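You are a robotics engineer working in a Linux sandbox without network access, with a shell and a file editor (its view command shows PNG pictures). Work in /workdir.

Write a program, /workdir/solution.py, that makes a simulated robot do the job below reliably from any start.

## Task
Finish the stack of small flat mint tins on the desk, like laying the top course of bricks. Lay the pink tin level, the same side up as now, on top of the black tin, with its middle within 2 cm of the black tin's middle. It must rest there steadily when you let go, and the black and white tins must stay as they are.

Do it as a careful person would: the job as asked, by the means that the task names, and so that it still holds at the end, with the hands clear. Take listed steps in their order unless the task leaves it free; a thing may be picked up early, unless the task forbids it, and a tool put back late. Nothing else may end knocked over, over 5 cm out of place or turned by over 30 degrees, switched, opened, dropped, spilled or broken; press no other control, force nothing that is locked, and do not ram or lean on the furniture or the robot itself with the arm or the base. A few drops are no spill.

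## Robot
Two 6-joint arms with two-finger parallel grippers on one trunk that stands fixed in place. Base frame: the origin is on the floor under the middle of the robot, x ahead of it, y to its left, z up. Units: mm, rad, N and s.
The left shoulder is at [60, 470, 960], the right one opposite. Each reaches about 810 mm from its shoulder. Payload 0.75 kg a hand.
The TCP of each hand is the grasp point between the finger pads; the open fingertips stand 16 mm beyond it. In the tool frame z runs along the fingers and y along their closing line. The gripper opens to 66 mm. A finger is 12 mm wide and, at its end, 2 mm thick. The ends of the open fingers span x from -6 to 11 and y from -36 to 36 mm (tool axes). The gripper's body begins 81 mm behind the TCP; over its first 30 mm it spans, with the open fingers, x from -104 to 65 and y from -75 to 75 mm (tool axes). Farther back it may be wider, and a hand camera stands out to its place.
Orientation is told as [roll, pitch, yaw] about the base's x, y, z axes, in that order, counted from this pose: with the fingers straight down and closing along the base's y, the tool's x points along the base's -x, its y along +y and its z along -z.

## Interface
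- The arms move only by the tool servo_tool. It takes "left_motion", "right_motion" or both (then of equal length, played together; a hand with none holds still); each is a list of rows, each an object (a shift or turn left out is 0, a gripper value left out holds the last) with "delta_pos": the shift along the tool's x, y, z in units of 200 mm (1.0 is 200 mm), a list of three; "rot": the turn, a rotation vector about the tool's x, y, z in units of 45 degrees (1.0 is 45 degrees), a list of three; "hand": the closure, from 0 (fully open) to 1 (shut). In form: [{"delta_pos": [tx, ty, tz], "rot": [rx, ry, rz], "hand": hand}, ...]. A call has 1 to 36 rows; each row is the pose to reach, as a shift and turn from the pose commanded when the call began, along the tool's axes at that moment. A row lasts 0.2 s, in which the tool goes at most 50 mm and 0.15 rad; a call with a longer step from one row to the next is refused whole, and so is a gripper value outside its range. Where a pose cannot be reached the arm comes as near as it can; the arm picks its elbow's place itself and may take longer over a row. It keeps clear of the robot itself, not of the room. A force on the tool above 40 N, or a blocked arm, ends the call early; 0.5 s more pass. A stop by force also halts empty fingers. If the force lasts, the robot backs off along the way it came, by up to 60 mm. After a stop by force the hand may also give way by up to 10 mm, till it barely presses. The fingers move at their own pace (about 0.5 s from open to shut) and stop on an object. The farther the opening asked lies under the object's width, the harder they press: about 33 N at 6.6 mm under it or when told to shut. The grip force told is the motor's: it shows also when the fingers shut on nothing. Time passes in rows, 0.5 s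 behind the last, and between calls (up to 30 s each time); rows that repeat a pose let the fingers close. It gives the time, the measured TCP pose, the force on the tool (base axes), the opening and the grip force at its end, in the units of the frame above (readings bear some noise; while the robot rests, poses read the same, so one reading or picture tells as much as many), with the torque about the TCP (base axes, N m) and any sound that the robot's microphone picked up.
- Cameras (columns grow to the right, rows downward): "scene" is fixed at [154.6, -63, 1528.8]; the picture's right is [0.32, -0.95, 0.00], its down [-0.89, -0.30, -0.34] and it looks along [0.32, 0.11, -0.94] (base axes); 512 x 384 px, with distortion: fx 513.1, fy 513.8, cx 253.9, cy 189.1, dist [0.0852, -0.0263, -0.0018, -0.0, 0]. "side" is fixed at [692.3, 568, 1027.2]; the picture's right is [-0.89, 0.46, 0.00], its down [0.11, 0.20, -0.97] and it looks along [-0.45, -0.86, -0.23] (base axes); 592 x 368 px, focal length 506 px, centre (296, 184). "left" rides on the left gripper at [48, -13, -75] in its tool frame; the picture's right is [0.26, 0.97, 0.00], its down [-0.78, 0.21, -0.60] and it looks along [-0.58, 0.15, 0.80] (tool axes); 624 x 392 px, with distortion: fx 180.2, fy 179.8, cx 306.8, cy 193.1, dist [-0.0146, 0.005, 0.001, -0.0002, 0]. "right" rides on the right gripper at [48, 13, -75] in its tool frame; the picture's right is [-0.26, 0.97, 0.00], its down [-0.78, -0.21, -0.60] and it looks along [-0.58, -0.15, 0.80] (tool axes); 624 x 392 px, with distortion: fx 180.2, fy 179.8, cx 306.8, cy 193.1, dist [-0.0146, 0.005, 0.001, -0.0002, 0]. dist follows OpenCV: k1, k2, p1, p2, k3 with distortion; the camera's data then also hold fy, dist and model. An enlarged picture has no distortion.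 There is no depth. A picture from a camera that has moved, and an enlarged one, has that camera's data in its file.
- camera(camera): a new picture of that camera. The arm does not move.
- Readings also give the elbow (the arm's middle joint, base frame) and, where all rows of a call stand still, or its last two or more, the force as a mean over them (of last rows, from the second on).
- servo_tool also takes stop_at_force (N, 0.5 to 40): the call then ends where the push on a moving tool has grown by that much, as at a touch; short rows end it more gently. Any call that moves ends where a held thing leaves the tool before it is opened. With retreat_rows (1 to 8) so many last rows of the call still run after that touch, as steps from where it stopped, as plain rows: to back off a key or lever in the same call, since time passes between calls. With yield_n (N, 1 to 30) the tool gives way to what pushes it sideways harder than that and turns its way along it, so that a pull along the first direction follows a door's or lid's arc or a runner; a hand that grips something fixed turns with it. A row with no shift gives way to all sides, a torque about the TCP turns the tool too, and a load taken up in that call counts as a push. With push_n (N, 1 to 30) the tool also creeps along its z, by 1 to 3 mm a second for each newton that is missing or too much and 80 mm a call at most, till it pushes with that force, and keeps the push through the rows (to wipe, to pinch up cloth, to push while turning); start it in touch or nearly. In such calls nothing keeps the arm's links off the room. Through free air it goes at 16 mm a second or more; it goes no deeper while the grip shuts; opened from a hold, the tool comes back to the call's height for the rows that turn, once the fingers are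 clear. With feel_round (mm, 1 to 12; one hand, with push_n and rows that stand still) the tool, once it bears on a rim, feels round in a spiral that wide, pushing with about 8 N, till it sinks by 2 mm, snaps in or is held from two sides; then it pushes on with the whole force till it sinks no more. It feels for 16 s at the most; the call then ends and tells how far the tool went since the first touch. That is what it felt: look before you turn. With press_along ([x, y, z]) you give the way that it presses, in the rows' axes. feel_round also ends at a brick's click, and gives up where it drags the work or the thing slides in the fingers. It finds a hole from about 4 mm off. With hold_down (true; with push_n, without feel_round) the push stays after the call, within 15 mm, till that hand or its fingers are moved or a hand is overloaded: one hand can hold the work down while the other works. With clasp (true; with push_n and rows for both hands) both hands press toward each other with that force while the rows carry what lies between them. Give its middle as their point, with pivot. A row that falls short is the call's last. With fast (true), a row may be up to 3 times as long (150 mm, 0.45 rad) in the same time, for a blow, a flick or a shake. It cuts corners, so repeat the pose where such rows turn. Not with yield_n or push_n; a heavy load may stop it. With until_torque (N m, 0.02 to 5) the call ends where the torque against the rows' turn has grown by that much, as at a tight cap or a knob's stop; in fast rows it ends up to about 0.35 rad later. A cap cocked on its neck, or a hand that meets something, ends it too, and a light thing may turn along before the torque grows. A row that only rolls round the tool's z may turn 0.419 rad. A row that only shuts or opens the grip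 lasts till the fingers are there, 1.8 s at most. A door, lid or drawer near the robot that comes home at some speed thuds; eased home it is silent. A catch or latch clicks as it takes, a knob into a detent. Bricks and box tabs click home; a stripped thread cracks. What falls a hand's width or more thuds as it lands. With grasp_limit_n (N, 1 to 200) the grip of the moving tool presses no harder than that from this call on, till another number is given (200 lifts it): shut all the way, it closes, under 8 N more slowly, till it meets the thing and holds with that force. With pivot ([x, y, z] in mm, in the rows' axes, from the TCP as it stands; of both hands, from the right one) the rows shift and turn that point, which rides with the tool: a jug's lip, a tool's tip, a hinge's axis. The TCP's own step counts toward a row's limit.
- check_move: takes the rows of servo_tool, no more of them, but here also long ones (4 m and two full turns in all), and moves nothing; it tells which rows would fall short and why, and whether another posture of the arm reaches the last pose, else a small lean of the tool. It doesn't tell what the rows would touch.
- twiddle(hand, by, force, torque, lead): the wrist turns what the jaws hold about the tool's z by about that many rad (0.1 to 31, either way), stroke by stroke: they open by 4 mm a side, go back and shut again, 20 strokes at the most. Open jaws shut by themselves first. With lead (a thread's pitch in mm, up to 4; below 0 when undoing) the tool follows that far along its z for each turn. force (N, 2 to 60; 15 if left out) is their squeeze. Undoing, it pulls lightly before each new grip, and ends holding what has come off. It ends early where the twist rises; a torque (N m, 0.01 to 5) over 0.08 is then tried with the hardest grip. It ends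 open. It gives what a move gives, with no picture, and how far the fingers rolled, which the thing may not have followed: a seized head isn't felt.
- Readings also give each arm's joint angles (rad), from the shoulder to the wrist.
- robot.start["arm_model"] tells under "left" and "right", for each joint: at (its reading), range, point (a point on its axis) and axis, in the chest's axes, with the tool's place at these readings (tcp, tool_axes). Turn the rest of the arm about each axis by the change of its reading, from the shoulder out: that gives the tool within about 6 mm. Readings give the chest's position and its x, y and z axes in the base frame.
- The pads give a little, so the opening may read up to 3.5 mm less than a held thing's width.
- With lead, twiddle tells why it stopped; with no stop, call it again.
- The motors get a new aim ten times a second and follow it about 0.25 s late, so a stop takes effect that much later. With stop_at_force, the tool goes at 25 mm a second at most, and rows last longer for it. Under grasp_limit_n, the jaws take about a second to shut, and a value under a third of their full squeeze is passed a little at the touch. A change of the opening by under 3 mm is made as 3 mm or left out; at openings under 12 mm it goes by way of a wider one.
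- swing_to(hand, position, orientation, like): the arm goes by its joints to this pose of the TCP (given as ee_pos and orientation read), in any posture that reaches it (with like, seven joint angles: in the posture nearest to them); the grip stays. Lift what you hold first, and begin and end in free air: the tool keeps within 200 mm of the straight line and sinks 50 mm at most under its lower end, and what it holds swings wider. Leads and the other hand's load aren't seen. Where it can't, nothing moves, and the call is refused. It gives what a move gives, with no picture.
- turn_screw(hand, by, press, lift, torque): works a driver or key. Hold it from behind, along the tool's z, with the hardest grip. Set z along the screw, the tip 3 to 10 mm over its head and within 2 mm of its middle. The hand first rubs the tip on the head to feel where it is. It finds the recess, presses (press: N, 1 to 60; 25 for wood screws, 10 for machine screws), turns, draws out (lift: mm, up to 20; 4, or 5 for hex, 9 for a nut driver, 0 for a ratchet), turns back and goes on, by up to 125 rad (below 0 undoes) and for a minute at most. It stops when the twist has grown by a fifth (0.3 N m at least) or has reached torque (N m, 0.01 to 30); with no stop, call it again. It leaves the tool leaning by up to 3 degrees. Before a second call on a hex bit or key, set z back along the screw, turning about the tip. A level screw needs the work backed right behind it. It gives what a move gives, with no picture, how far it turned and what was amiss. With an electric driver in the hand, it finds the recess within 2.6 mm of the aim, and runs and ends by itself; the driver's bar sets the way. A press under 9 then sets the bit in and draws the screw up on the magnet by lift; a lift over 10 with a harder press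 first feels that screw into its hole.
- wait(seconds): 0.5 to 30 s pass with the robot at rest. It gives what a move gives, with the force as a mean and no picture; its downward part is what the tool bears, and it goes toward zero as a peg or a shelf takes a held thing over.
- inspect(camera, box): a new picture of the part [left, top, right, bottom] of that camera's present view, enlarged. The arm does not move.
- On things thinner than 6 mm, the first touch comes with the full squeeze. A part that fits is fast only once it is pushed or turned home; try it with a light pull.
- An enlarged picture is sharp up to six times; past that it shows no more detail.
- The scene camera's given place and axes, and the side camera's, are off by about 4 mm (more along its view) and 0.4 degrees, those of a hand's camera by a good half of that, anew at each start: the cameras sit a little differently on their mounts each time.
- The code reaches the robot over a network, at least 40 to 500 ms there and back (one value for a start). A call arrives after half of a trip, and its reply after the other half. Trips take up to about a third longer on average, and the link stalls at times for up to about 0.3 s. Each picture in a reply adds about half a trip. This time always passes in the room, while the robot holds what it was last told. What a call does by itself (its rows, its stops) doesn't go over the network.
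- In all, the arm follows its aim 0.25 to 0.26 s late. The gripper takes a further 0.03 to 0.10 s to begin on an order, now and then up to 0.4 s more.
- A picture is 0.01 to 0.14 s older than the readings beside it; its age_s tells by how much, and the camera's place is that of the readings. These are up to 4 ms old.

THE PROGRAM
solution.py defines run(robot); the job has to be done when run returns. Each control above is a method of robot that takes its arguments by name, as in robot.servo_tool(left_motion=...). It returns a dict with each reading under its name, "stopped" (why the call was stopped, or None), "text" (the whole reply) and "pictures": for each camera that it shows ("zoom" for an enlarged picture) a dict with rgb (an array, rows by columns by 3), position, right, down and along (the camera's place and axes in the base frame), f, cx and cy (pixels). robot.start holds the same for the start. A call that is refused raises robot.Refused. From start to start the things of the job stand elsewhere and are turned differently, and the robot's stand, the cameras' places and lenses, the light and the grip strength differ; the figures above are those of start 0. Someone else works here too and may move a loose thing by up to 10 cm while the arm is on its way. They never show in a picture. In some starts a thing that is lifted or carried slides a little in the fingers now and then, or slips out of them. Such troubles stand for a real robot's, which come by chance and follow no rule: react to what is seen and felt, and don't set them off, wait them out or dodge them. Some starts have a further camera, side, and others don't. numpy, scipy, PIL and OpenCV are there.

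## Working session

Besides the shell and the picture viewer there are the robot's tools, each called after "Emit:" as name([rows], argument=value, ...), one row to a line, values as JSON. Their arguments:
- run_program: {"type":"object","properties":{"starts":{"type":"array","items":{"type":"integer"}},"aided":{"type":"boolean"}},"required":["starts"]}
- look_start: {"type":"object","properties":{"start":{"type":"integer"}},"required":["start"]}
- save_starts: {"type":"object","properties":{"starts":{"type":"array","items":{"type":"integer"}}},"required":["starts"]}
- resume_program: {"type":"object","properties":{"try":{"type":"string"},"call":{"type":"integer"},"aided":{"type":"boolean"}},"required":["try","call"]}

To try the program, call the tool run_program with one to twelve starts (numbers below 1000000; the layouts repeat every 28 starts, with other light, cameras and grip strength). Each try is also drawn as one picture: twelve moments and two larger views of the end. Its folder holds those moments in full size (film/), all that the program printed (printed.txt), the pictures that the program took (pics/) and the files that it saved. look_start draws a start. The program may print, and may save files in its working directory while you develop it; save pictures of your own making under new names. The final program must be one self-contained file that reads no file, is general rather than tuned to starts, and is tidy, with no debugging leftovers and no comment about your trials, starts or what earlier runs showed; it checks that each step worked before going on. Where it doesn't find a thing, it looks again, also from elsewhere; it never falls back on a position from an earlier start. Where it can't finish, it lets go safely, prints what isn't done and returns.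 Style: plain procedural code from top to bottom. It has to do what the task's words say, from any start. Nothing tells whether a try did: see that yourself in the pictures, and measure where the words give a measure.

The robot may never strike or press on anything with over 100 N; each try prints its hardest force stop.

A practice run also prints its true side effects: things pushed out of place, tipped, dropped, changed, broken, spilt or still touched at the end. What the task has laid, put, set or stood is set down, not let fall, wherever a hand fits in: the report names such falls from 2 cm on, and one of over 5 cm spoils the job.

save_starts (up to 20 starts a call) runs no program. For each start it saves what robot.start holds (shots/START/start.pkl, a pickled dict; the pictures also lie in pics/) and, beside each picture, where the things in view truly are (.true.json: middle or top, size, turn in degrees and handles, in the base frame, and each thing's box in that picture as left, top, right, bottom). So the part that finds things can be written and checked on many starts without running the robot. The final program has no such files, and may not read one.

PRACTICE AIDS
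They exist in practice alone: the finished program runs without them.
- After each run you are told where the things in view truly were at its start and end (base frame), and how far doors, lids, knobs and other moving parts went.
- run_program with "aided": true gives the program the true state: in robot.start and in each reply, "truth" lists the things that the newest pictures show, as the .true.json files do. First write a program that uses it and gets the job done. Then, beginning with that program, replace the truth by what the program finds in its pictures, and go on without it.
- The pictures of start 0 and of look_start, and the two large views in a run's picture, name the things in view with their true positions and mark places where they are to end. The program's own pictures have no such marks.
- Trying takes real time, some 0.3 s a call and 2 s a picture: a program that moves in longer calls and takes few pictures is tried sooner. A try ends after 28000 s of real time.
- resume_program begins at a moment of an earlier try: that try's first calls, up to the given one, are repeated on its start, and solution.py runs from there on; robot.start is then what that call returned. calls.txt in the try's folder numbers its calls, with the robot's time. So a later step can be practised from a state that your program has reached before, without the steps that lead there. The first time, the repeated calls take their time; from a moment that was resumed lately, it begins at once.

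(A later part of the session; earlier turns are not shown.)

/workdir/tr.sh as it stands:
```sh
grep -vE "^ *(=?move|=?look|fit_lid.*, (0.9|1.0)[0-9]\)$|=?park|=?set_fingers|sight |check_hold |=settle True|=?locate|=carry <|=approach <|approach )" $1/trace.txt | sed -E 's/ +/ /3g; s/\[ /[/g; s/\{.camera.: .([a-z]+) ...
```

```bash
cd /workdir && sh tr.sh runs/009_start7 150 | grep -vE "plan_|carry |fit_lid" | tail -42 | head -36; echo; sh tr.sh runs/009_start14 170 | grep -A7 -m1 "=pick"; sh tr.sh runs/009_start20 170 | grep -A9 -m1 "=pick"
```

```text
        #62 inspect right [([452.0, 4.0, 752.0], 179.0), ([530.0, -90.0, 746.0], 180.0)]
    =check_hold <[-0.5 14.1 2.4] [-1.3 34.7 89.5]> tips [-0.2 1.7 -8.4] tin <[453.5 4.8 759.9] [0.3 0.6 179.3]>
    settle  right <[522.3 -24.8 784.3] [-1.3 34.7 -90.1]> 12.00 7.00
        #63 t109.5 r rows 11 at [522.2, -24.5, 787.7] [0.7 37.6 -85.9] F [-26.5, -16.4, 4.4] gap 48.9/32.9 
        #64 inspect right [([520.0, -10.0, 777.0], 180.0), ([530.0, -90.0, 746.0], 180.0)]
    =check_hold <[-0.5 14.1 2.4] [-1.8 34.6 89.2]> tips [-0.1 1.8 -8.5] tin <[522.4 -10.4 786.2] [-0.5 0.5 -179.9]>
      #65 inspect right [([520.0, -10.0, 777.0], 180.0), ([530.0, -90.0, 746.0], 180.0)]
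  =sight <[532.3 -90.9 756.8] [0. 0. -179.6]> skew [-0.1 -1.4 4.2] tips [9.3 -79.1 21. ]
  put_down  right <[-0.5 14.1 2.4] [-1.8 34.6 89.2]> <[532.3 -90.9 770.8] [0. 0. -179.6]>
      settle  right <[532.8 -105. 786.2] [-1.8 34.6 -90.4]> 12.00 4.00
          #66 t112.5 r rows 11 at [530.6, -105.2, 780.8] [0.2 36. -85.2] F [6.2, 3.6, -8.8] gap 48.9/33.6 
          #67 t114.1 r rows 5 at [532.5, -104.5, 784.1] [0.5 35.9 -85.9] F [14.3, 7.4, -8.5] gap 48.9/32.9 
          #68 inspect right [([530.0, -90.0, 773.0], -180.0), ([530.0, -90.0, 746.0], 180.0)]
      =check_hold <[-0.5 14.1 2.3] [-2.3 34.7 88.9]> tips [-0.1 1.8 -8.6] tin <[532.2 -90.5 782.3] [0.3 -0. -179.9]>
    settle  right <[532.8 -105. 780.1] [-2.3 34.7 -90.7]> 3.00 3.00
        #69 t116.1 r rows 6 at [535.1, -103.6, 785.6] [1.6 36.3 -85. ] F [-18.1, -8.7, 5.2] gap 48.9/32.7 
        #70 t118.1 r rows 7 at [532.6, -104.5, 780.3] [0.4 36.1 -85.6] F [-22.6, -11.0, 5.4] gap 48.9/33.3 
      #71 t120.3 r rows 8 at [531.2, -104.8, 773.8] [0.6 36.2 -85.2] F [-2.9, -2.0, 5.1] gap 48.9/32.9 
    touch_down  right 22
      #72 t121.8 r rows 5 at [531.4, -105.3, 772.5] [0.6 36.1 -85.3] F [3.2, 1.2, 4.4] gap 48.9/32.6 
      #73 t123.4 r rows 5 at [531.6, -105.1, 772.0] [0.8 36.3 -85.4] F [-1.7, -1.5, 7.3] gap 48.9/32.8 
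      #74 t125.0 r rows 5 at [532.0, -104.8, 771.9] [0.9 36.4 -85.5] F [6.4, 2.4, 6.8] gap 48.9/33.6 
      #75 t126.6 r rows 5 at [531.7, -105.1, 770.8] [0.8 36.4 -85.6] F [-17.1, -8.4, 9.9] gap 48.9/33.3 
    =touch_down True
        #76 inspect right [([530.0, -91.0, 760.0], -180.0), ([530.0, -90.0, 746.0], 180.0)]
    =check_hold <[-0.5 13.9 2.5] [-1.7 32.7 89.2]> tips [-0.1 1.9 -8.8] tin <[531.1 -91. 769. ] [-2.3 -0.4 -179.7]>
    let_go  right
      #77 t128.2 r rows 4 at [531.4, -105.3, 771.0] [0.5 36.4 -85.7] F [-0.1, 1.1, 0.1] gap 48.9/32.8 
        #78 t129.7 r rows 4 at [530.8, -105.9, 770.8] [0.3 36.3 -85.6] F [-8.3, -3.1, 1.6] gap 65.9/0.0 
        #79 t132.5 r rows 11 at [529.4, -107.5, 791.6] [-0.9 35.6 -86.6] F [2.6, 0.7, -9.1] gap 65.9/0.0 
    =let_go None
  =put_down True
=transfer True
survey  (left, right) <[534. -83.2 756.2] [0. 0. -179.6]>
      #80 t135.7 r rows 12 at [529.7, -107.7, 883.9] [-0.2 35.9 -86. ] F [0.2, 1.6, -8.3] gap 65.9/0.1 
      #81 t140.9 r rows 23 at [298.0, -398.4, 1005.5] [1. 0.1 4. ] F [12.9, 5.8, 1.6] gap 65.9/0.1 

  =pick <[473.7 32.7 732.2] [-0. 0. 179.8]>
  carry  right <[0. 11.5 3.9] [0. 30. 90.]> (<[473.7 32.7 756.2] [0. 0. 179.8]>, <[516.5 -12.5 773.2] [0. 0. 179.8]>) 7.00
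    settle  right <[473.7 21.3 760. ] [0. 30. -90.2]> 12.00 7.00
        #17 t31.0 r rows 7 at [473.0, 20.8, 756.3] [-1.5 30.2 -89.4] F [19.6, 18.4, -9.1] gap 49.0/25.8 
        #18 inspect right [([476.0, 34.0, 753.0], -180.0), ([530.0, -90.0, 746.0], 180.0)]
    =check_hold <[-0.5 12.6 3.7] [-1.6 28.5 89.5]> tips [-0.1 1.4 -8.5] tin <[472.2 33.1 751.8] [-0.9 1.2 179.8]>
    settle  right <[517. -25.1 776.8] [-1.6 28.5 -90.7]> 12.00 7.00
        #19 t33.5 r rows 11 at [497.4, -7.7, 766.3] [-2.8 29.6 -90.3] F [-1.9, -1.7, 0.8] gap 0.0/20.5 stopped in row 6 (right hand): the held thing left the tool; the co
  =pick <[507. 190.5 737.9] [0. 0. -179.8]>
  carry  left <[0. -8. 6.4] [0. 15. -90.]> (<[507. 190.5 761.9] [0. 0. -179.8]>, <[408.1 8.2 761.9] [0. 0. -179.9]>) 7.00
    settle  left <[507. 198.5 768.3] [-0. 15. 90.2]> 12.00 7.00
        #17 t30.8 l rows 7 at [504.2, 197.0, 766.2] [3.5 14. 88.8] F [13.5, -6.5, -8.3] gap 49.0/20.4 
        #18 inspect left [([504.0, 185.0, 755.0], -180.0), ([480.0, -90.0, 746.0], -180.0)]
    =check_hold <[-0.5 -8.7 6.1] [2.5 14.3 -89.5]> tips [0.1 -0.9 -8.4] tin <[503.2 188.7 759.1] [0.6 2.2 -179.7]>
    settle  left <[408.6 16.9 768. ] [2.5 14.3 90.6]> 12.00 7.00
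        #19 t33.5 l rows 22 at [478.6, 146.0, 766.9] [4.2 13.9 88.6] F [-0.2, 0.6, 0.5] gap 0.0/15.8 stopped in row 7 (left hand): the held thing left the tool; the comma
    =settle False
  =carry None
```

```bash
cd /workdir && cat dev/core.py | sed -n 1,470p
```

```text
"""Lay the pink mint tin on top of the black one.

The fixed camera gives the layout of the desk. The hand cameras then guide the
fingers by the print on the lids, which also shows how the hand really stands.
Poses are 4 x 4 matrices in mm. A tin's frame lies in the middle of its lid,
with x across it, y along it and z out of the lid.
"""
from itertools import product

import cv2
import numpy as np
from numpy.linalg import inv, norm
from scipy.spatial.transform import Rotation

# ---------------------------------------------------------------- the tins
WIDTH, LENGTH, HEIGHT = 50.0, 70.0, 14.0
USUAL_DESK_HEIGHT = 730.0

# The print on both lids as ink coverage, in cells of 1 x 2 mm.
SHADES = " .:-=+*#%@"
PRINT = np.array([[SHADES.index(cell) / 9 for cell in line] for line in (
    "            -*.--     ++  .*#*-             ",
    "             *-#+++**+#*+*+*#+**            ",
    "             =+*.:::.:::::.::::.            ",
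    "              .                             ",
    "       +++- =+++:++.++:=+-+++++.-++=.       ",
    "       %@@#.%@@%-@%:@@**@+=#@#=+@%#@#       ",
    "       %@%@-@%@%-@%:@@%#@+ *@* -%@*:.       ",
    "       %@+@#@+@%-@%:@@%@@+ *@*  :+@@=       ",
    "       %@-%@%-@%-@%:@@+@@+ *@* +@*=@%.      ",
    "      .%@:#@#:@%-@%:@@-%@+ *@* :%@@@+       ",
    "       .. ... .. .. .. ... ...   ...        ",
    "                                            ",
    "            ....            ....            ",
    "          .*@@@@*: ...... .*%@%@#:          ",
    "          *@@-:#%%%@@@@@@%%%#-:%@#          ",
    "          -%#*#@@@@@@@@@@@@@@#*#%=          ",
    "          .*@@@@@@@@@@@@@@@@@@@@*.          ",
    "          *@@@@@@@@@@@@@@@@@@@@@@#.         ",
    "         :@@@@@@@@@@@@@@@@@@@@@@@@:         ",
    "         .%@@@@@@@@@@@@@@@@@@@@@@%:         ",
    "          =@@@@@@@@%*##*%@@@@@@@@=          ",
    "           -#@@@@@@@@@@@@@@@@@@#:           ",
    "             :+%@@@@@@@@@@@@%*:             ",
    "                .-=+*****+-:.               ",
    "                                            ",
    "                                            ",
    "   .:::::...:::.:::::.::..:::.:::.:.        ",
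    "   .............:..:.......:...........     ",
    "   ....................... ............     ",
    "             ..:-==++++++==-::.             ",
    "**++++++**##%@@@%*+#**%@%##@@@@%%##***++***#",
    "%%%%%%%%%%%%%%%%%++*++#%=#-%%%%%%%%%%%%%%%@@",
)], np.float32)
LETTER_ROWS = slice(4, 10)
INK_OF_ROW = np.repeat([0, 1, 0, 2], [12, 13, 4, 3])
INKS = np.dstack([PRINT * (INK_OF_ROW == ink)[:, None] for ink in range(3)])
DESK_COLOUR = (150, 130, 115)
COLOURS = {  # body, letters, bear, band
    "pink": ((165, 98, 118), (42, 36, 32), (175, 135, 92), (170, 162, 146)),
    "black": ((30, 26, 25), (180, 172, 158), (180, 140, 95), (178, 170, 154)),
}

# --------------------------------------------------------------- the robot
JOINTS = [0, 1, 3, 4, 5, 6]
SHOULDER = 1
# How far a joint's command runs on, either way, before friction lets it move.
SLACK = np.array([0.0022, 0.020, 0.006, 0.0015, 0.0035, 0.0025])
WRIST = np.array([0.0, 0.0, -200.0])
EASY_REACH, FULL_REACH = 550.0, 592.0
FINGERTIPS = np.array([4.0, 0.0, 16.0])
OPEN = 66.0
FINGERS_DOWN = np.diag([-1.0, 1.0, -1.0, 1.0])
# Straight edges of a finger's outline: two ends and the outward direction.
FINGER_EDGES = (
    ((-1.2, 0.0, 14.7), (-20.6, 5.33, -39.3), (-1, 0, 0)),
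    ((0.7, 0.0, 15.93), (5.7, 0.0, 15.93), (0, 0, 1)),
    ((9.7, 4.76, 10.7), (18.0, 21.18, -29.3), (1, 0, 0)),
)

# ---------------------------------------------------------------- the plan
MAP_CORNER, MAP_CELLS, MAP_CELL = np.array([250.0, -450.0]), (320, 470), 2.0
LEANS = np.radians([-25, -10, 0, 10, 15, 20, 25, 30, 35, 45, 55, 65])
BEST_LEAN = np.radians(15)
GRIP_DEPTH = 8.0
CLEARANCE = 13.0
CARRY_HEIGHT = 24.0
GOOD_ENOUGH = 12.0
ROUNDS = 14


# ================================================================ geometry
def pose(position=(0, 0, 0), turn=(0, 0, 0)):
    matrix = np.eye(4)
    matrix[:3, :3] = cv2.Rodrigues(np.array(turn, float))[0]
    matrix[:3, 3] = position
    return matrix


def transform(frame, points):
    return np.asarray(points, float) @ frame[:3, :3].T + frame[:3, 3]


def raised(frame, height):
    return pose((0, 0, height)) @ frame


def turn_between(first, second):
    return Rotation.from_matrix(first[:3, :3].T @ second[:3, :3]).as_rotvec()


def shift_between(first, second):
    return second[:3, 3] - first[:3, 3]


def blend(first, second, count):
    """The poses that lead from the first to the second in equal steps."""
    shift, turn = shift_between(first, second), turn_between(first, second)
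    return [pose(shift * part) @ first @ pose(turn=turn * part)
            for part in np.arange(1, count + 1) / count]


def yaw_of(frame):
    return np.arctan2(frame[1, 0] - frame[0, 1], frame[0, 0] + frame[1, 1])


def tilt_of(frame):
    return np.degrees(np.arccos(np.clip(frame[2, 2], -1, 1)))


def levelled(tin):
    return pose(tin[:3, 3], (0, 0, yaw_of(tin)))


def turned_like(place, tin):
    """The place, end for end if the tin then has less to turn."""
    return place if place[:3, 0] @ tin[:3, 0] >= 0 else place @ pose(turn=(0, 0, np.pi))


def lattice(xs, ys, zs):
    return np.stack(np.meshgrid(xs, ys, zs, indexing="ij"), -1).reshape(-1, 3).astype(float)


def sheet(width, length, cell):
    """Cell centres on a lid's plane, laid out like a picture of the lid."""
    x, y = np.meshgrid(np.arange(cell / 2, width, cell) - width / 2,
                       length / 2 - np.arange(cell / 2, length, cell))
    return np.dstack([x, y, np.zeros_like(x)])


def tin_points(margin=0.0, depths=(HEIGHT,)):
    return lattice(np.linspace(-1, 1, 9) * (WIDTH / 2 + margin),
                   np.linspace(-1, 1, 11) * (LENGTH / 2 + margin), -np.array(depths))


def hand_points(gap):
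    """Points on the fingers and, with room to spare, on the rail, the rear bracket and the camera."""
    parts = [lattice(np.linspace(-38, 38, 5), np.linspace(-78, 78, 11), [-71]),
             lattice(np.linspace(-108, -60, 4), np.linspace(-30, 30, 4), [-80]),
             lattice([45, 70], np.linspace(-30, 30, 4), [-57])]
    for back in np.arange(0, 90, 3.0):
        taper = min(back, 62)
        outer = gap / 2 + 3 + 0.41 * taper
        parts.append(lattice(np.linspace(-1 - 0.35 * taper, 9 + 0.35 * taper, 5),
                             [-outer, -gap / 2, gap / 2, outer], [FINGERTIPS[2] - back]))
    return np.vstack(parts)


OPEN_HAND, SHUT_HAND = hand_points(OPEN), hand_points(0.0)


# ================================================================ pictures
def view_of(picture, frame=None):
    """The picture together with the pose of its camera."""
    if frame is None:
        axes = np.column_stack([picture["right"], picture["down"], picture["along"]])
        frame = pose(picture["position"], Rotation.from_matrix(axes).as_rotvec())
    return dict(picture, frame=frame, rgb=np.asarray(picture["rgb"], np.float32))


def project(view, points):
    local = transform(inv(view["frame"]), points)
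    depth = np.maximum(local[..., 2], 1.0)
    x, y = np.clip(local[..., 0] / depth, -2, 2), np.clip(local[..., 1] / depth, -1.5, 1.5)
    if "dist" in view:
        k1, k2, p1, p2, k3 = view["dist"]
        r2 = x * x + y * y
        bulge = 1 + r2 * (k1 + r2 * (k2 + r2 * k3))
        bulge = np.maximum(bulge, 0.7)
        x, y = (x * bulge + 2 * p1 * x * y + p2 * (r2 + 2 * x * x),
                y * bulge + 2 * p2 * x * y + p1 * (r2 + 2 * y * y))
    return np.stack([view["cx"] + view["f"] * x, view["cy"] + view.get("fy", view["f"]) * y], -1)


def sample(image, pixels):
    return cv2.remap(image, pixels.astype(np.float32), None, cv2.INTER_LINEAR)


def blur(image, sigma_x, sigma_y=None):
    return cv2.GaussianBlur(image, (0, 0), sigma_x, sigmaY=sigma_y or sigma_x)


def enlarge(robot, camera, view, points):
    """A new, enlarged picture of the points, or None if they are out of view."""
    pixels = project(view, points)
    size = view["rgb"].shape[1::-1]
    low, high = np.clip(pixels.min(0), 0, size), np.clip(pixels.max(0), 0, size)
    if min(high - low) < 20:
        return None
    box = [int(value) for value in (*low, *high)]
    return robot.inspect(camera=camera, box=box)["pictures"]["zoom"]


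def search_lid(view, kind, plane, size, angles, count):
    """The poses on a plane where the picture looks most like that lid."""
    def features(rgb):
        mix = np.float32([[0.33, 2, 0], [0.33, -2, 2], [0.33, 0, -2]])
        return blur(cv2.resize(rgb, None, fx=0.5, fy=0.5, interpolation=cv2.INTER_AREA) @ mix, 0.8)

    body, *inks = np.float32(COLOURS[kind])
    lid = np.full((84, 84, 3), DESK_COLOUR, np.float32)
    lid[7:77, 17:67] = body
    lid[10:74, 20:64] += np.repeat(INKS, 2, axis=0) @ (inks - body)
    lid[72:77, 17:67] = inks[2]
    flat = features(sample(view["rgb"], project(view, transform(plane, sheet(*size, 1.0)))))
    scores = np.array([
        cv2.matchTemplate(flat, features(cv2.warpAffine(
            lid, cv2.getRotationMatrix2D((41.5, 41.5), float(angle), 1), (84, 84),
            borderMode=cv2.BORDER_REPLICATE)), cv2.TM_CCOEFF_NORMED) for angle in angles])
    found = []
    for _ in range(count):
        index, row, column = np.unravel_index(np.argmax(scores), scores.shape)
        if scores[index, row, column] < 0.3:
            break
        position = (2 * column + 42 - size[0] / 2, size[1] / 2 - 2 * row - 42, 0)
        found.append(plane @ pose(position, (0, 0, np.radians(angles[index]))))
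        scores[:, max(row - 12, 0):row + 13, max(column - 12, 0):column + 13] = -1
    return found


def fit_lid(view, kind, guess, may_tilt):
    """Align the print with the picture. Gives the tin's pose and a match from 0 to 1."""
    points = sheet(44, 64, 0.5)
    ramps = cv2.resize(points[..., :2] / 30, PRINT.shape[::-1], interpolation=cv2.INTER_AREA)

    def cells(tin, sigma):
        flat = sample(view["rgb"], project(view, transform(tin, points)))
        flat = cv2.resize(flat, PRINT.shape[::-1], interpolation=cv2.INTER_AREA)
        return blur(flat, sigma, sigma / 2).reshape(-1, 3).astype(float)

    def nudged(tin, step):
        ray = shift_between(view["frame"], tin)
        return pose(ray * step[3] / 30) @ tin @ pose((*step[:2], 0), step[[4, 5, 2]] / 25)

    tin = guess
    most = 6 if may_tilt else 4
    for sigma, free in ((3.0, 3), (2.0, 4), (1.4, most), (0.9, most)):
        basis = np.dstack([np.ones_like(PRINT), blur(INKS, sigma, sigma / 2), ramps]).reshape(-1, 6)
        weight = np.ones((len(basis), 1))
        for _ in range(12):
            seen = cells(tin, sigma)
            for _ in range(2):
                colours = np.linalg.lstsq(basis * weight, seen * weight, rcond=None)[0]
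                miss = norm(seen - basis @ colours, axis=1, keepdims=True)
                weight = 1 / np.hypot(1, miss / (3 * np.median(miss) + 1))
            span = np.linalg.qr(basis * weight)[0]

            def unexplained(values):
                values = (values - values.mean(0)) * weight
                return (values - span @ (span.T @ values)).ravel() / (values.std() + 1)

            error = unexplained(seen)
            slopes = np.column_stack([(unexplained(cells(nudged(tin, 0.2 * axis), sigma)) - error) / 0.2
                                      for axis in np.eye(6)[:free]])
            step = np.pad(-np.linalg.lstsq(slopes, error, rcond=None)[0], (0, 6 - free))
            tin = nudged(tin, step / max(1, np.abs(step).max() / 2.5))
            if np.abs(step).max() < 0.03 * sigma:
                break
    body, letters = colours[0], colours[1]
    right_colours = {"pink": letters.sum() < -20 and body[0] > 1.1 * body[1], "black": letters.sum() > 20}[kind]
    whole = 1 - ((miss * weight) ** 2).sum() / ((((seen - seen.mean(0)) * weight) ** 2).sum() + 1e-6)
    # Nothing else on a desk has the strokes of the large letters.
    first, second = (np.diff(image.reshape(PRINT.shape)[LETTER_ROWS]).ravel()
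                     for image in (seen @ letters, basis[:, 1]))
    strokes = first @ second / (norm(first) * norm(second) + 1e-6)
    return tin, min(whole, strokes) if right_colours else 0.0


def find_lid(view, kind, guess):
    """The tin's pose near a guess, or None if its lid does not show there."""
    for start in search_lid(view, kind, guess, (160, 160), range(-24, 25, 6), 1) + [guess]:
        tin, match = fit_lid(view, kind, start, True)
        if match > 0.8:
            return tin
    return None


def fit_camera_mount(view, gap):
    """The hand camera's true pose in the tool frame, from the outline of the fingers."""
    points, along, outward = [], [], []
    for side in ([1, -1, 1], [1, 1, 1]):
        for first, last, out in FINGER_EDGES:
            line = np.linspace(first, last, 6 + int(norm(np.subtract(last, first)) / 3))
            points += list((line + (0, gap / 2, 0)) * side)
            along += [np.subtract(last, first) * side / 100] * len(line)
            outward += [out] * len(line)
    points = np.array(points)
    grey = blur(view["rgb"].mean(2), 0.8)
    spread = np.array([3, 3, 3, 0.004, 0.004, 0.004])

    def outline(error, where=points):
        error = error * spread
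        return project(dict(view, frame=view["frame"] @ pose(error[:3], error[3:])), where)

    error = np.zeros(6)
    for window in view["f"] * np.array([0.07, 0.04, 0.02, 0.012]):
        pixels = outline(error)
        normals = (outline(error, points + along) - pixels)[:, ::-1] * (-1, 1)
        normals /= norm(normals, axis=1, keepdims=True)
        normals *= np.sign(((outline(error, points + outward) - pixels) * normals).sum(1, keepdims=True))
        probes = pixels[:, None] + np.arange(-window, window, 0.25)[:, None] * normals[:, None]
        inside = sample(grey, probes - normals[:, None])
        rise = sample(grey, probes + normals[:, None]) - inside
        best = np.arange(len(points)), np.argmax(rise / np.sqrt(inside + 20), axis=1)
        edges = probes[best]
        seen = (rise[best] > 5) & (edges > 4).all(1) & (edges < np.subtract(grey.shape[::-1], 5)).all(1)
        for _ in range(8):
            miss = ((outline(error) - edges) * normals).sum(1)
            slopes = np.column_stack([(((outline(error + 0.01 * axis) - edges) * normals).sum(1) - miss) / 0.01
                                      for axis in np.eye(6)])
            weighted = slopes.T * seen / (1 + (6 * miss / window) ** 2)
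            error -= np.linalg.solve(weighted @ slopes + np.eye(6), weighted @ miss + error)
    if np.mean(seen & (np.abs(miss) < 0.8)) < 0.55:
        return None
    error *= spread
    return view["frame"] @ pose(error[:3], error[3:])


def map_desk(view, pink, black):
    """Where the desk is bare, and how high the things on it may stand."""
    def disc(size):
        return cv2.getStructuringElement(cv2.MORPH_ELLIPSE, (size, size))

    level = black[2, 3] - 2 * HEIGHT
    rgb = blur(view["rgb"], 1.2) + 1
    around = sample(rgb, project(view, transform(black, sheet(150, 150, 5.0))))
    ratio = rgb / np.median(around.reshape(-1, 3), axis=0)
    bright = ratio.mean(2)
    grey = (ratio[..., 2] - ratio[..., 0]) / bright > 0.1
    desk_like = cv2.morphologyEx(np.uint8(~grey & (bright > 0.68)), cv2.MORPH_OPEN, disc(5))
    labels = cv2.connectedComponents(desk_like)[1]
    tins = np.zeros_like(desk_like)
    for tin in (pink, black):
        corners = project(view, transform(tin, tin_points(7, (0, tin[2, 3] - level))))
        cv2.fillConvexPoly(tins, cv2.convexHull(np.int32(corners.round())), 1)
    beside = labels[(cv2.dilate(tins, disc(31)) & desk_like) > 0]
    desk = np.uint8(labels == np.argmax(np.bincount(beside, minlength=2)[1:]) + 1) | tins
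    top = cv2.fillConvexPoly(np.zeros_like(desk), cv2.convexHull(cv2.findNonZero(desk)), 1)
    # Dark and whitish things stand up; mid grey is the flat mouse mat or a shadow.
    things = np.uint8((bright < np.where(grey, 0.52, 0.36)) | grey & (bright > 0.98)) & top & (1 - tins)
    things = cv2.morphologyEx(things, cv2.MORPH_CLOSE, disc(3))
    things = cv2.morphologyEx(cv2.morphologyEx(things, cv2.MORPH_OPEN, disc(9)), cv2.MORPH_CLOSE, disc(13))

    ground = lattice(*(corner + MAP_CELL * np.arange(count) for corner, count in zip(MAP_CORNER, MAP_CELLS)),
                     [level]).reshape(*MAP_CELLS, 3)
    covered = [sample(things, project(view, ground + (0, 0, height))) for height in range(5, 65, 10)]
    heights = np.float32(13 * np.cumprod(covered, axis=0).sum(0))
    heights = cv2.dilate(heights, disc(5))
    on_stack = (np.abs(transform(inv(black), ground)[..., :2]) < (WIDTH / 2, LENGTH / 2)).all(2)
    heights[on_stack] = np.maximum(heights[on_stack], 2 * HEIGHT)
    return {"level": level, "bare": sample(desk, project(view, ground)), "top": sample(top, project(view, ground)),
            "heights": {margin: cv2.dilate(heights, disc(margin + 1)) for margin in (0, 4, 10)}}


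# ==================================================================== arms
def new_arm(robot, name):
    start = robot.start
    model = start["arm_model"][name]
    chest = np.array(start["chest position"])
    axes = np.array(model["axis"])[JOINTS]
    tool = pose(start[name + "_ee_pos"],
                Rotation.from_euler("xyz", start[name + "_orientation"]).as_rotvec()) @ FINGERS_DOWN
    lens = view_of(start["pictures"].get(name) or robot.camera(camera=name)["pictures"][name])
    arm = {
        "name": name,
        "side": 1 if name == "left" else -1,
        "axes": axes / norm(axes, axis=1, keepdims=True),
        "pivots": np.array(model["point"])[JOINTS] + chest,
        "zero": np.array(model["at"])[JOINTS],
        "home": pose(model["tcp"] + chest, Rotation.from_matrix(np.transpose(model["tool_axes"])).as_rotvec()),
        "lead": SLACK * (0, 1, 0, 0, 0, 0),  # where each command stands within its slack
        "skew": np.eye(4),  # how the hand is really turned against its readings
        "lens": dict(lens, frame=inv(tool) @ lens["frame"]),
        "calibrated": False,
        "blocked": 0,
    }
    take_readings(arm, start)
    return arm


def take_readings(arm, reply):
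    arm["joints"] = np.array(reply[arm["name"] + "_joint angles"])[JOINTS]
    arm["gap"] = reply[arm["name"] + "_finger_gap"]


def forward(arm, joints):
    """The tool's pose at these joint angles, and its Jacobian."""
    frame, axes, pivots = np.eye(4), [], []
    for axis, pivot, angle in zip(arm["axes"], arm["pivots"], joints - arm["zero"]):
        axes.append(frame[:3, :3] @ axis)
        pivots.append(transform(frame, pivot))
        frame = frame @ pose(pivot, axis * angle) @ pose(-pivot)
    tool = frame @ arm["home"]
    return tool, np.hstack([np.cross(axes, tool[:3, 3] - pivots), axes]).T


def inverse(arm, goal, joints):
    """Joint angles for a pose. At the end of its reach the hand leans to get there."""
    shoulder = arm["pivots"][SHOULDER]
    for _ in range(200):
        wrist = transform(goal, WRIST)
        if norm(wrist - shoulder) <= FULL_REACH:
            break
        axis = goal[:3, :3].T @ np.cross(wrist - goal[:3, 3], shoulder - goal[:3, 3])
        goal = goal @ pose(FINGERTIPS, 0.003 * axis / norm(axis)) @ pose(-FINGERTIPS)
    scale = np.repeat([1.0, 200.0], 3)
    for _ in range(30):
        tool, jacobian = forward(arm, joints)
        error = scale * np.r_[shift_between(tool, goal), tool[:3, :3] @ turn_between(tool, goal)]
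        if norm(error) < 0.02:
            break
        jacobian = scale[:, None] * jacobian
        step = np.linalg.solve(jacobian.T @ jacobian + 25 * np.eye(6), jacobian.T @ error)
        joints = joints + step / max(1, np.abs(step).max() / 0.2)
    return joints


def reach_of(arm, tool):
    return transform(tool, WRIST) - arm["pivots"][SHOULDER]


def tool_of(arm):
    return forward(arm, arm["joints"])[0] @ arm["skew"]


def command(robot, arm, aims, lead, closure=None):
    """Send the arm through joint commands that end with this lead. False if it was stopped."""
    origin = forward(arm, arm["joints"] + arm["lead"])[0]
    rows = []
    for aim in aims + 3 * aims[-1:]:
        tool = forward(arm, aim)[0]
        rows.append({"delta_pos": ((inv(origin) @ tool)[:3, 3] / 200).tolist(),
                     "rot": (turn_between(origin, tool) / (np.pi / 4)).tolist()})
        if closure is not None:
            rows[-1]["hand"] = closure
    try:
        reply = robot.servo_tool(**{arm["name"] + "_motion": rows})
    except robot.Refused:
        return False
    take_readings(arm, reply)
    arm["lead"] = 0 * lead if reply["stopped"] else lead
    return not reply["stopped"]


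def follow(robot, arm, path):
    """Go through joint angles, taking up each joint's slack where it changes direction."""
    aims, joints, lead = [], arm["joints"], arm["lead"]
    for following in path:
        change, before = following - joints, lead
        lead = np.where(np.abs(change) > 0.0004, SLACK * np.sign(change), lead)
```

```bash
cd /workdir && sed -n 470,960p dev/core.py
```

```text
        lead = np.where(np.abs(change) > 0.0004, SLACK * np.sign(change), lead)
        if not aims or lead[SHOULDER] != before[SHOULDER]:
            aims.append(joints + lead)
        aims.append(following + lead)
        joints = following
    return command(robot, arm, aims, lead)


def move(robot, arm, goal, step=22.0):
    """Move the tool along a straight line, so many mm a row. False if it was stopped."""
    goal = goal @ inv(arm["skew"])
    gap, stops = arm["gap"], 0
    for _ in range(8):
        tool = forward(arm, arm["joints"])[0]
        count = 1 + int(max(norm(shift_between(tool, goal)) / step, norm(turn_between(tool, goal)) / 0.09))
        path = [arm["joints"]]
        for waypoint in blend(tool, goal, count)[:26]:
            path.append(inverse(arm, waypoint, path[-1]))
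        if not follow(robot, arm, path[1:]):
            # The elbow's friction alone can stop a stretched arm, so that gets a slower try.
            stretched = norm(reach_of(arm, tool_of(arm))) > EASY_REACH
            stops, step = stops + 1, step / 2
            if abs(arm["gap"] - gap) > 3:
                return False
            if stops > 2 or not stretched:
                arm["blocked"] += 1
                return False
        elif count < len(path):
            return True
    return False


def settle(robot, arm, goal, step, tolerance):
    """Move, and correct until the readings agree. False if the tool is not there."""
    for _ in range(3):
        if not move(robot, arm, goal, step):
            return False
        if norm(shift_between(tool_of(arm), goal)) < tolerance:
            return True
    return norm(shift_between(tool_of(arm), goal)) < tolerance + 6


def set_fingers(robot, arm, closure):
    for _ in range(3):
        before = arm["gap"]
        command(robot, arm, [arm["joints"] + arm["lead"]], arm["lead"], closure)
        if min(abs(arm["gap"] - before), abs(arm["gap"] - OPEN * (1 - closure))) < 1:
            return


def holds_tin(arm):
    return WIDTH - 6 < arm["gap"] < WIDTH + 5


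def touch_down(robot, arm, depth):
    """Sink by the soft shoulder alone until it stalls. False if nothing bears the hand that far down."""
    lowest = tool_of(arm)[2, 3] - depth
    angles = []
    while tool_of(arm)[2, 3] > lowest:
        if not follow(robot, arm, [arm["joints"] + 0.005 * np.eye(6)[SHOULDER]]):
            return False
        angles.append(arm["joints"][SHOULDER])
        if len(angles) > 3 and angles[-1] - angles[-4] < 0.007:
            return True
    return False


def ease_off(robot, arm):
    """Take the push off the shoulder, within its slack, so that the hand stays put."""
    slack = np.eye(6)[SHOULDER] * arm["lead"]
    command(robot, arm, [arm["joints"] + arm["lead"] - 1.3 * slack], arm["lead"] - 0.8 * slack)


def park(robot, arm, position=(300, 400, 1000)):
    """Rise clear of everything on the desk, then draw back out of the camera's view."""
    goal = pose(np.multiply(position, (1, arm["side"], 1))) @ FINGERS_DOWN
    for _ in range(3):
        tool = tool_of(arm)
        if norm(shift_between(tool, goal)) < 25:
            break
        rise = USUAL_DESK_HEIGHT + 150 - tool[2, 3]
        if rise < 10 or move(robot, arm, raised(tool, rise), 12.0):
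            move(robot, arm, goal)
    if arm["gap"] < OPEN - 2:
        set_fingers(robot, arm, 0.0)


# ================================================================= looking
def look(robot, arm, kind, guess):
    """A tin's pose as the hand camera sees it, or None if it is not near the guess."""
    tool = tool_of(arm)
    guess = inv(tool) @ guess
    region = transform(guess, tin_points(22, (0,)))
    calibrate = not arm["calibrated"] and arm["gap"] > OPEN - 2
    if calibrate:
        region = np.vstack([region, lattice([-10, 12], [-42, 42], [-20, 16])])
    picture = enlarge(robot, arm["name"], arm["lens"], region)
    if picture is None:
        return None
    if calibrate:
        mount = fit_camera_mount(view_of(picture, arm["lens"]["frame"]), arm["gap"])
        if mount is not None:
            arm["lens"]["frame"], arm["calibrated"] = mount, True
    tin = find_lid(view_of(picture, arm["lens"]["frame"]), kind, guess)
    return None if tin is None else tool @ tin


def sight(robot, arm, kind, expected, tolerance):
    """Look at a tin whose turn is known, and learn from it how the hand is really turned.

    Gives the tin's pose, or None if it is no longer where it was expected.
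    """
    seen = look(robot, arm, kind, expected)
    if seen is None or norm(turn_between(seen, expected)) > np.radians(17):
        return None
    in_tool = inv(tool_of(arm)) @ seen
    reading = forward(arm, arm["joints"])[0]
    skew = pose(turn=turn_between(reading, expected @ inv(in_tool)))
    tin = reading @ skew @ in_tool
    if norm(shift_between(expected, tin)[:2]) > tolerance:
        return None
    arm["skew"] = skew
    return tin


def locate(robot, camera, view, kind):
    """Search a whole picture for a tin and confirm it in an enlarged one."""
    plane = pose((560, 20, USUAL_DESK_HEIGHT + 1.5 * HEIGHT))
    for guess in search_lid(view, kind, plane, (620, 920), range(0, 360, 10), 3):
        picture = enlarge(robot, camera, view, transform(guess, tin_points(25, (0,))))
        if picture is None:
            continue
        zoom = view_of(picture, view["frame"])
        tin = find_lid(zoom, kind, guess)
        if tin is not None and abs(tin[2, 3] - plane[2, 3]) < 70:
            lies_flat = camera == "scene" and tilt_of(tin) < 10
            return fit_lid(zoom, kind, levelled(tin), False)[0] if lies_flat else tin
    return None


def scout(robot, arms, kind):
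    """Search the desk with the hand cameras."""
    for x, y in ((520, 180), (450, 50), (550, 280)):
        for arm in arms:
            above = pose((x, arm["side"] * y, USUAL_DESK_HEIGHT + 210))
            tin = None
            if move(robot, arm, above @ grip_pose(np.radians(35), arm["side"])):
                picture = robot.camera(camera=arm["name"])["pictures"][arm["name"]]
                tin = locate(robot, arm["name"], view_of(picture, tool_of(arm) @ arm["lens"]["frame"]), kind)
            if tin is not None and tilt_of(tin) < 14:
                tin = sight(robot, arm, kind, levelled(tin), 60)
            park(robot, arm)
            if tin is not None:
                return tin
    return None


def survey(robot, arms, last_black):
    """Clear the view and give both tins' poses and a map of the desk, or None."""
    for arm in arms:
        park(robot, arm)
    for retry in (False, True):
        view = view_of(robot.camera(camera="scene")["pictures"]["scene"])
        pink, black = locate(robot, "scene", view, "pink"), locate(robot, "scene", view, "black")
        if pink is None and retry:
            pink = scout(robot, arms, "pink")
        if pink is None:
            continue
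        if black is None and last_black is not None and norm(shift_between(pink, last_black)) < LENGTH:
            black = last_black  # The pink tin covers its lid.
        if black is None and retry:
            black = scout(robot, arms, "black")
        if black is None:
            continue
        # The distance along the view is the least certain; the tin rests on the desk or on the stack.
        gap = transform(pink, tin_points(-2))[:, 2].min() - black[2, 3]
        if gap < -HEIGHT or norm(shift_between(pink, black)[:2]) > WIDTH:
            gap += 2 * HEIGHT
        ray = shift_between(view["frame"], pink)
        pink = pose(-ray * gap / ray[2]) @ pink
        return pink, black, map_desk(view, pink, black)
    return None


# ================================================================ planning
def map_cells(points):
    cells = np.int32(np.round((points[:, :2] - MAP_CORNER) / MAP_CELL))
    return tuple(np.clip(cells, 0, np.subtract(MAP_CELLS, 1)).T)


def is_clear(desk, points, margin=4):
    return (points[:, 2] >= desk["level"] + desk["heights"][margin][map_cells(points)] - 0.5).all()


def lies_within(area, tin, margin):
    return area[map_cells(transform(tin, tin_points(margin)))].all()


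def grip_pose(lean, end):
    """The tool in a tin's frame: closing across it, leaning toward one end, camera uppermost."""
    return (pose((0, 0, -GRIP_DEPTH), (0, 0, end * np.pi / 2)) @ FINGERS_DOWN
            @ pose(turn=(0, lean, 0)) @ pose(-FINGERTIPS))


GRIPS = [(((lean - BEST_LEAN) / 0.3) ** 2, grip_pose(lean, end)) for lean in LEANS for end in (-1, 1)]


def strain(arm, tools, spare):
    """A cost that grows as the arm is stretched; infinite if it cannot go through these poses."""
    reach = np.array([reach_of(arm, tool) for tool in tools])
    rolls = [np.arctan2(-tool[0, 1], tool[1, 1]) for tool in tools] - np.arctan2(reach[:, 1], reach[:, 0])
    reach = norm(reach, axis=1)
    if max(abs(rolls)) > 2.75 or np.ptp(rolls) > np.pi or min(reach) < 280 or max(reach) > FULL_REACH - spare:
        return np.inf
    return sum((np.maximum(reach - EASY_REACH, 0) / 18) ** 2)


def best_grip(arm, places, desk, margin=4):
    """The easiest grip that serves at all these places of the tin, and its cost."""
    costs = [cost + strain(arm, [place @ grip for place in places], margin) for cost, grip in GRIPS]
    for index in np.argsort(costs):
        grip = GRIPS[index][1]
        if np.isfinite(costs[index]) and all(
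                is_clear(desk, transform(place @ grip, OPEN_HAND), margin) for place in places):
            return grip, costs[index]
    return None, np.inf


def stop_beside(arm, top):
    """Where the held tin pauses, so that the black lid shows between the fingers."""
    away = np.sign(transform(inv(top), arm["pivots"][SHOULDER]))
    return top @ pose((10 * away[0], -(LENGTH + 9) * away[1], CLEARANCE))


def plan_direct(arms, pink, top, desk):
    """The arm and grip that take the tin straight to the stack, or None."""
    options = [(arm, *best_grip(arm, [pink, stop_beside(arm, top), top], desk)) for arm in arms]
    arm, grip, _ = min(options, key=lambda option: option[2])
    return None if grip is None else (arm, grip)


def plan_relay(arms, pink, top, desk):
    """An arm, a grip and a bare spot from which the tin can go on to the stack, or None."""
    givers = [arm for arm in arms if best_grip(arm, [pink], desk)[0] is not None]
    takers = [arm for arm in arms if best_grip(arm, [top], desk)[0] is not None]
    best, lowest = None, np.inf
    for offset in lattice(np.arange(-200, 201, 16), np.arange(-320, 321, 16), [-2 * HEIGHT]):
        spot = pose(offset) @ top
        if not (givers and takers and lies_within(desk["bare"], spot, 25)
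                and is_clear(desk, transform(spot, tin_points(15)), 10)):
            continue
        onward = norm(offset) / 40 + min(best_grip(arm, [spot, top], desk, 10)[1] for arm in takers)
        unturned = pose(shift_between(pink, spot) * (1, 1, 0)) @ pink
        for arm in givers if onward < lowest else ():
            for place, penalty in ((spot, 0), (unturned, 20 if tilt_of(pink) > 5 else np.inf)):
                grip, cost = best_grip(arm, [pink, place], desk)
                if cost + penalty + onward < lowest:
                    best, lowest = (arm, grip, place), cost + penalty + onward
    return best


def plan_slide(arms, pink, desk):
    """An arm, its pose on the lid and the nearest spot where the tin can be gripped, or None."""
    presses = []
    for lean, yaw, arm in product(np.radians([15, 25, 35, 45]), np.radians([90, 110, 65, 30, 0, -40]), arms):
        axis = np.cross(pink[:3, 3] - arm["pivots"][SHOULDER], (0, 0, 1))
        tool = (pose(pink[:3, 3], lean * axis / norm(axis)) @ pose(turn=(0, 0, yaw * arm["side"]))
                @ FINGERS_DOWN @ pose(-FINGERTIPS))
        cost = strain(arm, [tool], 4) + lean
        if np.isfinite(cost) and is_clear(desk, transform(raised(tool, 28), OPEN_HAND)):
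            presses.append((cost, arm, inv(pink) @ tool))
    presses.sort(key=lambda press: press[0])
    steps = np.arange(-180, 181, 6)
    for offset in sorted(lattice(steps, steps, [0]), key=norm):
        spot = pose(offset) @ pink
        way = [pink] + blend(pink, spot, 6)
        if (norm(offset) > 15 and lies_within(desk["top"], spot, -8)
                and all(is_clear(desk, transform(tin, tin_points(-3)), 0) for tin in way[1:])
                and any(best_grip(arm, [spot], desk, 10)[0] is not None for arm in arms)):
            for _, arm, press in presses:
                tools = [tin @ press for tin in way]
                if np.isfinite(strain(arm, tools, 4)) and all(
                        is_clear(desk, transform(tool, SHUT_HAND)) for tool in tools):
                    return arm, press, spot
    return None


def plan_route(tin, goal, grip, desk):
    """Waypoints that carry the tin low over the desk, round or else over what is in the way."""
    body = np.vstack([tin_points(), transform(grip, OPEN_HAND)]) - (0, 0, 8)
    dx, dy, _ = shift_between(tin, goal)
    for height in (CARRY_HEIGHT, 2 * HEIGHT + CLEARANCE, 65, 100):
        lifted = raised(tin, max(desk["level"] + HEIGHT + height - tin[2, 3], CLEARANCE))
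        for corner in ([], [(dx, 0, 0)], [(0, dy, 0)], [(dx, dy, 0)]):
            route = [lifted] + [pose(shift) @ lifted for shift in corner] + [goal]
            if all(is_clear(desk, transform(waypoint, body))
                   for leg in zip(route, route[1:]) for waypoint in blend(*leg, 20)[:-1]):
                return route
    return route


# ================================================================= actions
def approach(robot, arm, pink, grip):
    """Bring the open hand over the tin, looking as it sinks. Gives the tin's pose or None."""
    if not move(robot, arm, raised(pink @ grip, 140)):
        return None
    for height, tolerance in ((75, 26), (35, 9)):
        if not move(robot, arm, raised(pink @ grip, height), 12.0):
            return None
        pink = sight(robot, arm, "pink", pink, tolerance)
        if pink is None:
            return None
    return pink


def pick(robot, arm, pink, grip):
    """Grip the pink tin across its width. Gives its pose as this arm measures it, or None."""
    pink = approach(robot, arm, pink, grip)
    for height, tolerance in ((GRIP_DEPTH + 11, (2.5, 5, 5)), (0, (4, 5, 1.6))):
        for leeway in (1, 1, 1.2, 1.6):
            if pink is None or not move(robot, arm, raised(pink @ grip, height), 5.0):
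                return None
            pink = sight(robot, arm, "pink", pink, 8)
            if pink is None:
                return None
            miss = transform(inv(raised(pink, height)) @ tool_of(arm), FINGERTIPS) + (0, 0, GRIP_DEPTH)
            if (np.abs(miss) < np.multiply(tolerance, leeway)).all():
                break
        else:
            return None
    set_fingers(robot, arm, 1.0)
    return pink if holds_tin(arm) else None


def check_hold(robot, arm, grip):
    """The grip as it now is, or None if the tin has left the fingers."""
    tin = look(robot, arm, "pink", tool_of(arm) @ inv(grip)) if holds_tin(arm) else None
    return None if tin is None else inv(tin) @ tool_of(arm)


def carry(robot, arm, grip, waypoints, tolerance):
    """Take the held tin through these poses. Gives the grip at the end, or None."""
    for waypoint in waypoints:
        if grip is None or not settle(robot, arm, waypoint @ grip, 12.0, tolerance):
            return None
        grip = check_hold(robot, arm, grip)
    return grip


def let_go(robot, arm):
    ease_off(robot, arm)
    set_fingers(robot, arm, 0.0)
    move(robot, arm, raised(tool_of(arm), 30), 5.0)


def put_down(robot, arm, grip, place):
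    """Lower the held tin until it is borne, and let go."""
    for _ in range(3):
        grip = carry(robot, arm, grip, [raised(place, CLEARANCE)], 4.0)
        if grip is None:
            return False
        if norm(shift_between(tool_of(arm) @ inv(grip), place)[:2]) < 5:
            break
    if not (settle(robot, arm, raised(place, 7) @ grip, 3.0, 3.0)
            and move(robot, arm, raised(place, 1) @ grip, 2.0) and touch_down(robot, arm, 22)):
        return False
    check_hold(robot, arm, grip)
    let_go(robot, arm)
    return True


def transfer(robot, arm, grip, pink, place, desk, black=None):
    """Pick the pink tin up and lay it on a place: on the desk or, if given, on the black tin."""
    route = plan_route(pink, raised(place, CARRY_HEIGHT) if black is None else stop_beside(arm, place), grip, desk)
    seen = pick(robot, arm, pink, grip)
    if seen is None:
        return False
    to_arm = pose(shift_between(pink, seen))
    grip = carry(robot, arm, grip, [to_arm @ waypoint for waypoint in route], 7.0)
    if grip is None:
        return False
    seen = None if black is None else sight(robot, arm, "black", to_arm @ black, 25)
    if seen is not None:
        to_arm = pose(shift_between(black, seen))
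    return put_down(robot, arm, grip, to_arm @ place)


def slide(robot, arm, press, pink, spot):
    """Draw the tin over the desk with the shut fingertips resting on its lid."""
    offset = shift_between(pink, spot)
    pink = approach(robot, arm, pink, press)
    if pink is None:
        return False
    set_fingers(robot, arm, 1.0)
    if not settle(robot, arm, raised(pink @ press, 7), 5.0, 3.0) or not touch_down(robot, arm, 20):
        return False
    return move(robot, arm, pose(offset) @ tool_of(arm), 3.0)


def advance(robot, arms, pink, black, top, desk):
    """Take the next step toward the stack. False if there is none."""
    if plan := plan_direct(arms, pink, top, desk):
        arm, grip = plan
        transfer(robot, arm, grip, pink, top, desk, black)
    elif plan := plan_relay(arms, pink, top, desk):
        arm, grip, spot = plan
        transfer(robot, arm, grip, pink, spot, desk)
    elif plan := plan_slide(arms, pink, desk):
        arm, press, spot = plan
        slide(robot, arm, press, pink, spot)
    else:
        return False
    if holds_tin(arm):  # The step broke off: set the tin down where it is.
        for _ in range(4):
            if touch_down(robot, arm, 60):
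                break
        let_go(robot, arm)
    return True


def run(robot):
    arms = [new_arm(robot, "left"), new_arm(robot, "right")]
    black = None
    for rounds_left in range(ROUNDS, -1, -1):
        found = survey(robot, arms, black)
        if found is None:
            print("Not done: the lids of the pink and the black tin were not both found.")
            return
        pink, black, desk = found
        top = turned_like(raised(black, HEIGHT), pink)
        if norm(shift_between(pink, top)) < GOOD_ENOUGH and tilt_of(pink) < 5:
            print("Done: the pink tin lies on the black tin.")
            return
        blocked = sum(arm["blocked"] for arm in arms) > 2
        if blocked or not rounds_left or not advance(robot, arms, pink, black, top, desk):
            break
    print(f"Not done: the pink tin is {norm(shift_between(pink, top)):.0f} mm from its place on the black tin.")
```

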